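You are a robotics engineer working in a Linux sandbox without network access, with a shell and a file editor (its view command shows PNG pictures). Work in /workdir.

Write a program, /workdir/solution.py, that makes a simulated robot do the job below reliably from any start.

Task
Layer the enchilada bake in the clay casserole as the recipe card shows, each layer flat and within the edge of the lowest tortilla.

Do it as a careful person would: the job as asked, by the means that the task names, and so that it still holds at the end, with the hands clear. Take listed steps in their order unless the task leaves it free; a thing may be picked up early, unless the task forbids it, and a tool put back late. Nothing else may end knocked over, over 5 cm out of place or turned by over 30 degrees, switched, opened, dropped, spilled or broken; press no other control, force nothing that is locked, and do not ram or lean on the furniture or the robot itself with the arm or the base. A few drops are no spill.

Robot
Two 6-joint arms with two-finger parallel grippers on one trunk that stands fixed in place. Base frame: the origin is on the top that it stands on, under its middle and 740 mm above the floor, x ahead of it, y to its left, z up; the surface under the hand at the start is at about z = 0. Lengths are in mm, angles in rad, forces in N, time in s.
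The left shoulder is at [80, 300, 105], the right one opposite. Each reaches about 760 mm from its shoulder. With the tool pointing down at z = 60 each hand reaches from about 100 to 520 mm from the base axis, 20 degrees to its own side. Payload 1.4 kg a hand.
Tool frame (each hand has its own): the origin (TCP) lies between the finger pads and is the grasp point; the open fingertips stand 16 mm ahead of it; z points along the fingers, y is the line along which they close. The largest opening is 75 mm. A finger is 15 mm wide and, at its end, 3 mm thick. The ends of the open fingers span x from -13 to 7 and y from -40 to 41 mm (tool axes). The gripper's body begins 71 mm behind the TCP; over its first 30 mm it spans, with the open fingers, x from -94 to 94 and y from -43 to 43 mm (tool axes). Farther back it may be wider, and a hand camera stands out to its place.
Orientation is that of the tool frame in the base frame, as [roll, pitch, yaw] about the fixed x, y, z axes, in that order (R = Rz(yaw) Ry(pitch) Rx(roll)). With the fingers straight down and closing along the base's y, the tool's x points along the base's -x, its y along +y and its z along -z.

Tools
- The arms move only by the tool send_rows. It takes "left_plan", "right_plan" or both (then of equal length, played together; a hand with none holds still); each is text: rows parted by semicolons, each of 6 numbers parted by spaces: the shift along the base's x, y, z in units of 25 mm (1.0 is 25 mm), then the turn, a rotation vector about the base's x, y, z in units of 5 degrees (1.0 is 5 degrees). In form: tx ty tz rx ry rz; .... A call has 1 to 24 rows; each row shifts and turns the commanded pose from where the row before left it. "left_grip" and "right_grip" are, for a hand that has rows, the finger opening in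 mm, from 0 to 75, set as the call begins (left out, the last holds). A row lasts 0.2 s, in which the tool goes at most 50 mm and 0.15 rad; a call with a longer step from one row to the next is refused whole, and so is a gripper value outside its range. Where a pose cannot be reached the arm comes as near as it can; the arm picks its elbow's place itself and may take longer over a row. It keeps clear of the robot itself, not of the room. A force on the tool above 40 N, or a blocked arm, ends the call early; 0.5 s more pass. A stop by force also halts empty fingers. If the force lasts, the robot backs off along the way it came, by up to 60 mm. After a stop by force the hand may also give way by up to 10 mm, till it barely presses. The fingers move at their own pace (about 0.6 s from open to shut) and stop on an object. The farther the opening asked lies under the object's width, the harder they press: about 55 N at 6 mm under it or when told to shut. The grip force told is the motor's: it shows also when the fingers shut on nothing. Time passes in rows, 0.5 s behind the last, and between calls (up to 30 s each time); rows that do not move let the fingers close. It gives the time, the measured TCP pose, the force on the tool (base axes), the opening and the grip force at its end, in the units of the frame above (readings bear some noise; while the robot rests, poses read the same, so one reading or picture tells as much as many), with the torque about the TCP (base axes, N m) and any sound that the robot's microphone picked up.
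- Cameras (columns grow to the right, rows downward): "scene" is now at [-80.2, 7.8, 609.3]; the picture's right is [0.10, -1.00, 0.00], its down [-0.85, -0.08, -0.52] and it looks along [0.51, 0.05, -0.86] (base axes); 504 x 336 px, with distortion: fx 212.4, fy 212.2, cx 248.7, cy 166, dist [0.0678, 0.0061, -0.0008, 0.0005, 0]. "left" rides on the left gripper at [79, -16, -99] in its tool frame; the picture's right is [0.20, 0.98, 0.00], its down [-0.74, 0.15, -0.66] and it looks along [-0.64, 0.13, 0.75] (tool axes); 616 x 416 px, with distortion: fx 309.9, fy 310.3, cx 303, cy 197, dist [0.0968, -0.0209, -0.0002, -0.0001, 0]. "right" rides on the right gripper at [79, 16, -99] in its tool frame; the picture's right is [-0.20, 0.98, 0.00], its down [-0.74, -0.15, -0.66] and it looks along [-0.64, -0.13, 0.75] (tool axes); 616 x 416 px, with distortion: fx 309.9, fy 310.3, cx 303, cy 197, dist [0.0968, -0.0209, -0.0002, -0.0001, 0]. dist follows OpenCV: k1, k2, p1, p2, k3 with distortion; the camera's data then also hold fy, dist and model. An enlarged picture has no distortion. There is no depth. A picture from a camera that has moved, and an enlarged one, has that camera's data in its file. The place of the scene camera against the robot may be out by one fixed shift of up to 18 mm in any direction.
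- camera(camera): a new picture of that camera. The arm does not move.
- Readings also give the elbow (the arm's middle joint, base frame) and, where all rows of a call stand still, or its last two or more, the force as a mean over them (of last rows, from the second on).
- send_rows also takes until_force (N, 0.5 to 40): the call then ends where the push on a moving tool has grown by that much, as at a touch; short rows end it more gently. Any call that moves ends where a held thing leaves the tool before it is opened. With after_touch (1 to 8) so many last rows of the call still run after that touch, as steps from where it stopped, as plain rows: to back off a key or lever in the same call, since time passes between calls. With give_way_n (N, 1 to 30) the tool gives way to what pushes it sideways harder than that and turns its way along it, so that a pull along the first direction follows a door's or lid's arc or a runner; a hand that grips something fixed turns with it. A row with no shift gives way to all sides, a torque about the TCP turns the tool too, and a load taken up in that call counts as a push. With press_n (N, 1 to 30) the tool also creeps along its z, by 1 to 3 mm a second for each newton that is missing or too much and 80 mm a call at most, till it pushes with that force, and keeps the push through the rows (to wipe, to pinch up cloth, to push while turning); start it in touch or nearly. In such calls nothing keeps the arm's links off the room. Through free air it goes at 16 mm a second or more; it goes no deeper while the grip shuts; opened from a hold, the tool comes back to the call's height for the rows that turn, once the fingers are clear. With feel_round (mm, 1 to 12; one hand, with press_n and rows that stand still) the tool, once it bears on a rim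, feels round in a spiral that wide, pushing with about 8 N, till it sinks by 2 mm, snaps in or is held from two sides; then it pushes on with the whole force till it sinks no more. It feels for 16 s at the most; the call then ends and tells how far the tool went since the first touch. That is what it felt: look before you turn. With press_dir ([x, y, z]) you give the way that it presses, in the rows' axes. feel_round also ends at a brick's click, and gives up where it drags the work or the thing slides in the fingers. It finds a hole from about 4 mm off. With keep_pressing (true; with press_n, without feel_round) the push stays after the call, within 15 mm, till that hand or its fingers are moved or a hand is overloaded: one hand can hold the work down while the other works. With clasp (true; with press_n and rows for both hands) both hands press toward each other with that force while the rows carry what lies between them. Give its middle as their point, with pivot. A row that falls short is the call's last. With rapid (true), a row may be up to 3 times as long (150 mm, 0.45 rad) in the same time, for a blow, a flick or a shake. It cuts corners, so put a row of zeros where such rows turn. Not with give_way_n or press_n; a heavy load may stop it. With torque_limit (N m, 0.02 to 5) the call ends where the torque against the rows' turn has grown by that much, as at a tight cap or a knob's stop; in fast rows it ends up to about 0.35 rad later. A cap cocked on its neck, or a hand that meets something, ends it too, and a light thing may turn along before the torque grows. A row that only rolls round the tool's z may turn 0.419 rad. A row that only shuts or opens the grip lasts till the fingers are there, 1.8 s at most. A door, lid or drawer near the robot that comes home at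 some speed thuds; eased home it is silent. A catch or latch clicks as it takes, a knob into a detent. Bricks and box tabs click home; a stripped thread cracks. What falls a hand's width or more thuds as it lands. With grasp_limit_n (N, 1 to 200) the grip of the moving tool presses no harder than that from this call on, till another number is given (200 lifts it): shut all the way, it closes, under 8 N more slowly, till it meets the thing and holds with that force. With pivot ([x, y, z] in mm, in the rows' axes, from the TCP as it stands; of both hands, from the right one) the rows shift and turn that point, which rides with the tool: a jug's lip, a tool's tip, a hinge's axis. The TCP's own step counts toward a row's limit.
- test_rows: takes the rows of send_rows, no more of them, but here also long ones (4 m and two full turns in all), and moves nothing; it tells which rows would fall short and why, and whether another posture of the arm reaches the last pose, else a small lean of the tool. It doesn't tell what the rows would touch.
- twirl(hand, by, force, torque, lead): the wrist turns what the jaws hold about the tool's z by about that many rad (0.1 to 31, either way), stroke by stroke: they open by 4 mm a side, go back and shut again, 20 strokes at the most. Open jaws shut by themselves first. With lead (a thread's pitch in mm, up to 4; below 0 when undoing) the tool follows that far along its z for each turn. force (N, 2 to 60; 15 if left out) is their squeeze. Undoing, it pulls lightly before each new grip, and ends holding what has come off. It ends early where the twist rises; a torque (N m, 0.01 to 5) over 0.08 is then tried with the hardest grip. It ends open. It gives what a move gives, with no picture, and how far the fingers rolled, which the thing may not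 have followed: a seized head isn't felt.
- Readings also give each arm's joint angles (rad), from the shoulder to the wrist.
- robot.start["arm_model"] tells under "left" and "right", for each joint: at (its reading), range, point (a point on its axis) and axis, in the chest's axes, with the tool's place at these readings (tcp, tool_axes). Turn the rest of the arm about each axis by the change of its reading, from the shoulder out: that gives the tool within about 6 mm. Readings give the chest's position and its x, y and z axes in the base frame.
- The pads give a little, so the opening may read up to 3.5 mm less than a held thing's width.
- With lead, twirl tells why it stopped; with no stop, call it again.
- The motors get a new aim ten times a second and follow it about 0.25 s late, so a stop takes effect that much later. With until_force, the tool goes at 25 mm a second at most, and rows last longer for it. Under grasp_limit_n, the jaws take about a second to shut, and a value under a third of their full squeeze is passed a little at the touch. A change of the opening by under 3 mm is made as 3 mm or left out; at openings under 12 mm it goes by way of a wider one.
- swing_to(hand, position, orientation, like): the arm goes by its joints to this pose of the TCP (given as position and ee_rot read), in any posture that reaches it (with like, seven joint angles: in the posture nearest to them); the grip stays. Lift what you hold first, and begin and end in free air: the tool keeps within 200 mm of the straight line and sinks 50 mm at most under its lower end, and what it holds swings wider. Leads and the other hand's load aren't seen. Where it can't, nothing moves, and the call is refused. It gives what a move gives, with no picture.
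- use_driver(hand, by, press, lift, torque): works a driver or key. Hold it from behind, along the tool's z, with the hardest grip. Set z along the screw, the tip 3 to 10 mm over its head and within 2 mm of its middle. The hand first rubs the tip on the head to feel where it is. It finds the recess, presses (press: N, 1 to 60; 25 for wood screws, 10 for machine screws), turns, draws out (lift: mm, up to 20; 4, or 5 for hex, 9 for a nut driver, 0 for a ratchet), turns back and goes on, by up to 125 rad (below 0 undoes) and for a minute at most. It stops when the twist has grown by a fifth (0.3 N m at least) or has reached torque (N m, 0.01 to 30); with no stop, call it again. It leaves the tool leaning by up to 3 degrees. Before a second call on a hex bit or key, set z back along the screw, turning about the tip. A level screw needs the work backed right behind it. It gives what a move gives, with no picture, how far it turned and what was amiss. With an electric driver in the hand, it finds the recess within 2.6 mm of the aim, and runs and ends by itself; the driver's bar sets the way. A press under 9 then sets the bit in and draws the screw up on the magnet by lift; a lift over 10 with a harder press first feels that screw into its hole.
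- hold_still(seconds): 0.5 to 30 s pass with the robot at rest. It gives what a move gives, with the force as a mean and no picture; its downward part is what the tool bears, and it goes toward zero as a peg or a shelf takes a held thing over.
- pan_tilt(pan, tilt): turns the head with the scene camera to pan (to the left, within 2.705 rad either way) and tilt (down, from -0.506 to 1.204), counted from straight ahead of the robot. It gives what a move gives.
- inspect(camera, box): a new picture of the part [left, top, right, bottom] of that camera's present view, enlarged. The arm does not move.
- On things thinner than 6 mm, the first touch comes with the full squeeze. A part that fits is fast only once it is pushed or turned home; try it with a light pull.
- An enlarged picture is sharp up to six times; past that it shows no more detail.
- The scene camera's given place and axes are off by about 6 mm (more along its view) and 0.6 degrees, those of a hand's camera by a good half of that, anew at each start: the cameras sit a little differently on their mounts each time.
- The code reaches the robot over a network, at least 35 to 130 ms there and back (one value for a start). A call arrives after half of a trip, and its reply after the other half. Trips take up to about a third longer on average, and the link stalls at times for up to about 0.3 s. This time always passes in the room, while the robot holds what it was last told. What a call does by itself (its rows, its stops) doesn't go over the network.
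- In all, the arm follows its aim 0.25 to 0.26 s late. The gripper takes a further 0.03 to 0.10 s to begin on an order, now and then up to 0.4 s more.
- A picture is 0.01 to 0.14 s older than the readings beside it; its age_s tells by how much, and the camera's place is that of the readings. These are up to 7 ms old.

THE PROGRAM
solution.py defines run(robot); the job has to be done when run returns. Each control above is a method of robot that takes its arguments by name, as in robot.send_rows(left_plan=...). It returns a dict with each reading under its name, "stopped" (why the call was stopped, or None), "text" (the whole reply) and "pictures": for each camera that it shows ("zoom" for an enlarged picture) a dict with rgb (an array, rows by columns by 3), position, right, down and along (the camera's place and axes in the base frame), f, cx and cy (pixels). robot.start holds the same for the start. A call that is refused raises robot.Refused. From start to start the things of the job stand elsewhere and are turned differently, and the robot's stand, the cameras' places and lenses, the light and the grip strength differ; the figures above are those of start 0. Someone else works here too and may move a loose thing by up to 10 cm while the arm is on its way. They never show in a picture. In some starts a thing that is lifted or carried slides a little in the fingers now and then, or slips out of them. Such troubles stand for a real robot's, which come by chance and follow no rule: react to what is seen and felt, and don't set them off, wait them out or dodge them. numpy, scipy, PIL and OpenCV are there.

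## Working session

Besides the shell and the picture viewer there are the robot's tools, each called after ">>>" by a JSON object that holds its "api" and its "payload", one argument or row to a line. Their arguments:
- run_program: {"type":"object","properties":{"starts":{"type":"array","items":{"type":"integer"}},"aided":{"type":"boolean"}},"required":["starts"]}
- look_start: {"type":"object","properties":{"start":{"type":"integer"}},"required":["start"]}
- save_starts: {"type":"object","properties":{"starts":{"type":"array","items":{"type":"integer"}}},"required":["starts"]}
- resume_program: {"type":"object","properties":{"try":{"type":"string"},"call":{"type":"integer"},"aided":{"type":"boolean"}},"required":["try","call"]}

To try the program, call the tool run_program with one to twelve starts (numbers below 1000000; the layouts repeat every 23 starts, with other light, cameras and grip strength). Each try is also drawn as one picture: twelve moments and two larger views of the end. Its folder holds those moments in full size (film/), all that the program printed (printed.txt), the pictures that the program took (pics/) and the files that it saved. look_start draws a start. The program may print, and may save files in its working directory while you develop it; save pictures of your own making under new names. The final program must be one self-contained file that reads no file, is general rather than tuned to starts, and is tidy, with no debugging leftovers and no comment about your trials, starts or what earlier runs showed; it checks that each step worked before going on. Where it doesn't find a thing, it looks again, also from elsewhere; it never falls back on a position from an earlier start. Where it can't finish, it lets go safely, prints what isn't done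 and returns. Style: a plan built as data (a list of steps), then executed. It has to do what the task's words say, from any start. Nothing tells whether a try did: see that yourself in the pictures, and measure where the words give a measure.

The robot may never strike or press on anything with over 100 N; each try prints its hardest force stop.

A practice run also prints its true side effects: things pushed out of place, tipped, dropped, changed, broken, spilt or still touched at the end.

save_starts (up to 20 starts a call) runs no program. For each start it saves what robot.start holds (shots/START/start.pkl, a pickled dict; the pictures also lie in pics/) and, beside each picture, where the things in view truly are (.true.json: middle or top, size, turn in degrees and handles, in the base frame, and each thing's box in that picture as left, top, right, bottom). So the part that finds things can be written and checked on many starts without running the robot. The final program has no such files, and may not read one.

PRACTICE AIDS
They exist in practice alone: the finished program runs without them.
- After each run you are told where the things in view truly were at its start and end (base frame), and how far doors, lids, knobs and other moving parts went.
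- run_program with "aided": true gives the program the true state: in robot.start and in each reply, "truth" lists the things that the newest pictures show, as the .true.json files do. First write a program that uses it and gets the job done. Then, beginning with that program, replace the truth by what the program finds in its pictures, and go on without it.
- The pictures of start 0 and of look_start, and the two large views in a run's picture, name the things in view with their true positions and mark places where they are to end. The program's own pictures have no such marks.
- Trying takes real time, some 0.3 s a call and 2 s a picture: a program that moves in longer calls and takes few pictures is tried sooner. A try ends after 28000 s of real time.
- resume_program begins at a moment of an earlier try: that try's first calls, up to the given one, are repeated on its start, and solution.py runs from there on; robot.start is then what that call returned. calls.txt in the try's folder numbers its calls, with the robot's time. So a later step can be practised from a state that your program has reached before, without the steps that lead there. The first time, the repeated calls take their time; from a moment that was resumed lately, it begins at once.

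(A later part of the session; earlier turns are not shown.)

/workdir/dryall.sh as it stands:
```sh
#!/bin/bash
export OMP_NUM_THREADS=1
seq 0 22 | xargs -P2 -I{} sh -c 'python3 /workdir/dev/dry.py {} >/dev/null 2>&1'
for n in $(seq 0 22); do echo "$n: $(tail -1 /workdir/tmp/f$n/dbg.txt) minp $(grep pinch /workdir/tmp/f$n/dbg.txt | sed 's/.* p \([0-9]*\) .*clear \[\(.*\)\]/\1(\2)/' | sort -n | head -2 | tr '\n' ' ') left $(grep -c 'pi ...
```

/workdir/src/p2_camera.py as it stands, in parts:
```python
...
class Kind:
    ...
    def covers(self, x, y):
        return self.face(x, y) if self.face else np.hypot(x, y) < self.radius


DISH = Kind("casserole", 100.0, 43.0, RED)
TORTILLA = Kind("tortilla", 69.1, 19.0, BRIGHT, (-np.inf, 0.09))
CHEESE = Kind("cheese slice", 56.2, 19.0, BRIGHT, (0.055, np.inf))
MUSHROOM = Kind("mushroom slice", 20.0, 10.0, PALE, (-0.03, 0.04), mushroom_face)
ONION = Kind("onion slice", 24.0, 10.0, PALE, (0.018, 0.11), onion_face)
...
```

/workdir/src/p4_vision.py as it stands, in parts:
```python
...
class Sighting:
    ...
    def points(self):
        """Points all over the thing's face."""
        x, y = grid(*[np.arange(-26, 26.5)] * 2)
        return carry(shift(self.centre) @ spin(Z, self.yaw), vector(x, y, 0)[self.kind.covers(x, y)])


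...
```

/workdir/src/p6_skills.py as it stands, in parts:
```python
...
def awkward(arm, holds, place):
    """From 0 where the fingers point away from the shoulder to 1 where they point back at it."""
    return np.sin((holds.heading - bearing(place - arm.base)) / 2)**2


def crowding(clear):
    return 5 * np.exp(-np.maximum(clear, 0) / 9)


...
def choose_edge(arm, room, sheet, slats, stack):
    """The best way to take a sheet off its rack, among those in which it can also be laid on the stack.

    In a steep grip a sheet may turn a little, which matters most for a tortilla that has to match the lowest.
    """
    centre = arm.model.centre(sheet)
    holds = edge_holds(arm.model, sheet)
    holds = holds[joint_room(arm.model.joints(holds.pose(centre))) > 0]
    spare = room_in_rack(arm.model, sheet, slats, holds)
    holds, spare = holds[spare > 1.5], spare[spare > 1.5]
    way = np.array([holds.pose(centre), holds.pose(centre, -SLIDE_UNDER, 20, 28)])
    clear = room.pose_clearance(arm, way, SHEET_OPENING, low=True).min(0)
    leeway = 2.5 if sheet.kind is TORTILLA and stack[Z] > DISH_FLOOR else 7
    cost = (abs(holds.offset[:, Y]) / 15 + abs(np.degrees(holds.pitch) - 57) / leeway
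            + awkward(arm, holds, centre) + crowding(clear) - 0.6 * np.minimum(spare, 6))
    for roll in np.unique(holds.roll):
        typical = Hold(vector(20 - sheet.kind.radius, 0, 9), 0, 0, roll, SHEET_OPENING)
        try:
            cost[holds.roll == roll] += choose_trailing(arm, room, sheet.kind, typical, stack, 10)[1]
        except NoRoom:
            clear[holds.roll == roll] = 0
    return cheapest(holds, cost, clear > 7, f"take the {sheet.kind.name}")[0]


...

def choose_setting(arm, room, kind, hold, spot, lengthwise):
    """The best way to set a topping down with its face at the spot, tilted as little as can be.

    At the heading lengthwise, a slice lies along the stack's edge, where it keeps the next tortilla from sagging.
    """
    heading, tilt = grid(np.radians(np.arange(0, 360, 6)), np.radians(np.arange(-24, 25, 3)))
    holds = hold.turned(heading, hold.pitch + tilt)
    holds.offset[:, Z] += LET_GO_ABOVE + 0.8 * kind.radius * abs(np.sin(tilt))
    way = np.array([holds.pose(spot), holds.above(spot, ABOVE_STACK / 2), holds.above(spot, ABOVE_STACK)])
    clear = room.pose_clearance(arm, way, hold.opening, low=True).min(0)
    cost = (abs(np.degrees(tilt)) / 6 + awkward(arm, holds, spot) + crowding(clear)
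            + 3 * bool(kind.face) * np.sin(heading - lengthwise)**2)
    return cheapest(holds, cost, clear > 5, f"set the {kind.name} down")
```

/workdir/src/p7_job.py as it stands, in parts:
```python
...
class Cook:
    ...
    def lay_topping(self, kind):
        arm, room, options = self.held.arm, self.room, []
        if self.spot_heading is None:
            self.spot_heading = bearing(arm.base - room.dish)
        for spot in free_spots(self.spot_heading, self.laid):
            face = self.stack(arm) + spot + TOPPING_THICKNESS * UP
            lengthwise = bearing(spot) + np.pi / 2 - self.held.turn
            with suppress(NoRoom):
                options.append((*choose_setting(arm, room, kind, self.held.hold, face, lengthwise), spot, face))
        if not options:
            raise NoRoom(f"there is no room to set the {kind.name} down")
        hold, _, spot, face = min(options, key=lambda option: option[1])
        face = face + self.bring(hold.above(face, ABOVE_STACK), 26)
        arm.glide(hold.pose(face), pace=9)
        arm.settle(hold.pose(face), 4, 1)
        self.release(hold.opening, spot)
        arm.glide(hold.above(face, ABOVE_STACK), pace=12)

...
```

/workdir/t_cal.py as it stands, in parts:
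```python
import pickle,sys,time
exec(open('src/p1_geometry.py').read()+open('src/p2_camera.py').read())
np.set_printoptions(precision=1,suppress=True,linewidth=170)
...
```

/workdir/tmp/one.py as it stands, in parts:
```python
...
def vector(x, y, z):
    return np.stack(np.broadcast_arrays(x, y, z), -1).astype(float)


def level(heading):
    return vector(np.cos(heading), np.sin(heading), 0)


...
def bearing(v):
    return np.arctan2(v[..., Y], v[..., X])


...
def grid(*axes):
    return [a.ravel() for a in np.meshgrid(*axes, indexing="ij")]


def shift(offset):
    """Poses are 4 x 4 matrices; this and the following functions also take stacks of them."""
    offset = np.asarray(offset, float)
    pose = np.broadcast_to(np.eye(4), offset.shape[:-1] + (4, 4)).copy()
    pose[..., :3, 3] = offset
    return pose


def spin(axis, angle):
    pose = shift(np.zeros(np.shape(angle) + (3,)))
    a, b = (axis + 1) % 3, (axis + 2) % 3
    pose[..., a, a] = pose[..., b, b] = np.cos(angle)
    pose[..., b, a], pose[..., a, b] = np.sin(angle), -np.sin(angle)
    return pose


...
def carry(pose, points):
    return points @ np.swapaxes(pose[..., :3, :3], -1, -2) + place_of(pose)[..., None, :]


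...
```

```bash
cd /workdir; cat > /tmp/e1.py <<'EOF'
import sys; sys.path.insert(0,'dev'); from sub import sub
sub('p2_camera.py',('''        return self.face(x, y) if self.face else np.hypot(x, y) < self.radius
''','''        return self.face(x, y) if self.face else np.hypot(x, y) < self.radius

    def points(self):
        """Points all over a topping's face."""
        x, y = grid(*[np.arange(-26, 26.5)] * 2)
        return vector(x, y, 0)[self.covers(x, y)]
'''))
sub('p4_vision.py',('''        """Points all over the thing's face."""
        x, y = grid(*[np.arange(-26, 26.5)] * 2)
        return carry(shift(self.centre) @ spin(Z, self.yaw), vector(x, y, 0)[self.kind.covers(x, y)])
''','''        return carry(shift(self.centre) @ spin(Z, self.yaw), self.kind.points())
'''))
sub('p6_skills.py',('''def choose_setting(arm, room, kind, hold, spot, lengthwise):''','''def choose_setting(arm, room, kind, hold, spot, outward):'''),
('''    At the heading lengthwise, a slice lies along the stack's edge, where it keeps the next tortilla from sagging.
''','''    At the heading outward, its own x points away from the stack's middle. It is turned so as to reach into the
    gaps on both sides of it, where the next tortilla would sag.
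'''),
('''    cost = (abs(np.degrees(tilt)) / 6 + awkward(arm, holds, spot) + crowding(clear)
            + 3 * bool(kind.face) * np.sin(heading - lengthwise)**2)
''','''    bears = sum((kind.points() @ level(outward - heading + gap).T).max(0) for gap in (-np.pi / 3, np.pi / 3))
    cost = abs(np.degrees(tilt)) / 6 + awkward(arm, holds, spot) + crowding(clear) - bears / 5
'''),
('''    cost = (abs(holds.offset[:, Y]) / 15 + abs(np.degrees(holds.pitch) - 57) / leeway
''','''    cost = ((abs(holds.offset[:, Y]) / 2 + abs(np.degrees(holds.pitch) - 57)) / leeway
'''),
('''    In a steep grip a sheet may turn a little, which matters most for a tortilla that has to match the lowest.
''','''    In a steep or one-sided grip a sheet may turn a little, which matters most where it has to match the lowest.
'''))
sub('p7_job.py',('''            lengthwise = bearing(spot) + np.pi / 2 - self.held.turn
''','''            outward = bearing(spot) - self.held.turn
'''),('''face, lengthwise), spot''','''face, outward), spot'''))
EOF
python3 /tmp/e1.py; time ./dryall.sh; for n in $(seq 0 22); do echo "$n: $(grep 'edge' tmp/f$n/dbg.txt | awk 'NR==1||NR==3||NR==5' | sed 's/.*edge \(.\)[a-z]* .* p \([0-9]*\) .*off \[[^,]*,\([^,]*\),.* spare \(.*\)/\1 p\2 a\3 s\4 |/' | tr '\n' ' ')"; done
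```

```text
0: end 737.8000000000262 calls 491 pics 98 cpu 18 minp 44(14) 64(30)  left 0
1: end 754.2000000000295 calls 482 pics 99 cpu 20 minp 48(17) 56(35)  left 0
2: end 738.0000000000271 calls 494 pics 101 cpu 20 minp 45(16) 45(9)  left 1
3: end 759.0000000000296 calls 501 pics 99 cpu 19 minp 42(8) 52(29)  left 0
4: end 769.200000000032 calls 511 pics 101 cpu 19 minp 42(8) 56(22)  left 1
5: end 733.8000000000262 calls 486 pics 96 cpu 17 minp 64(28) 68(7)  left 0
6: end 752.8000000000284 calls 512 pics 102 cpu 18 minp 60(39) 68(18)  left 0
7: end 748.8000000000288 calls 499 pics 103 cpu 20 minp 42(10) 48(20)  left 1
8: end 724.8000000000239 calls 486 pics 95 cpu 20 minp 60(25) 60(26)  left 0
9: end 749.2000000000271 calls 495 pics 97 cpu 18 minp 44(13) 46(18)  left 1
10: end 751.800000000029 calls 490 pics 98 cpu 19 minp 52(24) 60(23)  left 1
11: end 787.6000000000352 calls 528 pics 108 cpu 20 minp 68(27) 68(48)  left 1
      1   >> layer 3, mushroom slice 3 of 3: the left camera can't get a view
12: end 771.6000000000321 calls 517 pics 107 cpu 22 minp 56(19) 56(20)  left 1
13: end 730.0000000000258 calls 476 pics 94 cpu 20 minp 52(26) 56(32)  left 0
      1   >> layer 6, onion slice 2 of 3: the left camera can't get a view
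14: end 756.0000000000294 calls 495 pics 97 cpu 20 minp 42(4) 64(20)  left 0
15: end 748.6000000000275 calls 506 pics 106 cpu 21 minp 50(25) 60(29)  left 1
16: end 720.0000000000233 calls 485 pics 97 cpu 19 minp 46(19) 60(37)  left 0
17: end 733.2000000000254 calls 489 pics 99 cpu 20 minp 52(24) 60(41)  left 0
18: end 747.4000000000271 calls 498 pics 100 cpu 20 minp 60(26) 60(26)  left 1
19: end 756.2000000000303 calls 494 pics 103 cpu 20 minp 56(26) 56(36)  left 0
20: end 760.6000000000299 calls 494 pics 97 cpu 18 minp 52(29) 56(18)  left 1
21: end 749.6000000000284 calls 493 pics 101 cpu 20 minp 45(18) 56(36)  left 1
22: end 761.8000000000311 calls 497 pics 99 cpu 20 minp 56(23) 60(32)  left 1
0: l p69 a-3.0 s4.6 | l p57 a0.0 s3.7 | l p57 a0.0 s4.0 | 
1: l p69 a9.0 s5.1 | l p57 a3.0 s5.0 | l p57 a3.0 s1.8 | 
2: l p69 a-3.0 s4.6 | l p57 a0.0 s4.0 | l p57 a0.0 s3.7 | 
3: r p57 a3.0 s3.6 | r p57 a-3.0 s1.9 | r p57 a0.0 s5.0 | 
4: l p65 a3.0 s5.0 | l p57 a0.0 s4.1 | l p57 a-3.0 s5.0 | 
5: l p69 a0.0 s4.8 | l p57 a3.0 s4.9 | l p57 a0.0 s5.0 | 
6: l p69 a-3.0 s5.1 | l p57 a0.0 s5.0 | l p57 a3.0 s4.6 | 
7: l p69 a-3.0 s5.1 | l p57 a0.0 s4.8 | l p57 a3.0 s5.0 | 
8: l p69 a-15.0 s2.8 | l p57 a0.0 s5.0 | l p57 a3.0 s4.4 | 
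9: l p69 a0.0 s5.1 | l p57 a3.0 s4.7 | l p57 a0.0 s3.7 | 
10: l p57 a0.0 s2.1 | l p57 a0.0 s4.0 | l p57 a6.0 s2.5 | 
11: l p69 a3.0 s5.1 | l p57 a0.0 s4.8 | l p57 a3.0 s4.9 | 
12: l p69 a-3.0 s5.1 | l p57 a0.0 s5.0 | l p57 a0.0 s5.0 | 
13: l p69 a0.0 s4.4 | l p57 a3.0 s4.6 | l p57 a3.0 s2.2 | 
14: l p69 a0.0 s5.1 | l p57 a0.0 s4.9 | l p57 a3.0 s2.4 | 
15: l p69 a0.0 s5.1 | l p57 a3.0 s4.7 | l p57 a0.0 s3.7 | 
16: l p69 a0.0 s4.5 | l p57 a-3.0 s5.0 | l p57 a0.0 s5.0 | 
17: l p69 a-6.0 s4.1 | l p57 a3.0 s4.7 | l p57 a0.0 s3.7 | 
18: l p69 a0.0 s4.7 | l p57 a-3.0 s5.0 | l p57 a0.0 s4.8 | 
19: l p69 a6.0 s5.1 | l p57 a0.0 s3.2 | l p57 a3.0 s1.7 | 
20: l p69 a-6.0 s4.4 | l p57 a3.0 s4.4 | l p57 a0.0 s3.4 | 
21: l p65 a3.0 s4.9 | l p57 a0.0 s4.6 | l p57 a-3.0 s4.4 | 
22: l p69 a-3.0 s4.8 | l p57 a0.0 s4.2 | l p57 a0.0 s3.6 | 
real	3m54.713s
user	7m3.696s
sys	0m25.133s
```

```bash
cd /workdir; cp -r src old/src_ctx12a; cat src/p*.py > solution.py; awk 'length>120' solution.py | wc -l; python3 -m pyflakes solution.py 2>&1 | head; python3 -c "import solution" ; grep -n -i -E "truth|open\(|debug|dbg|start [0-9]" solution.py
```

```text
0
python3.13: No module named pyflakes
```

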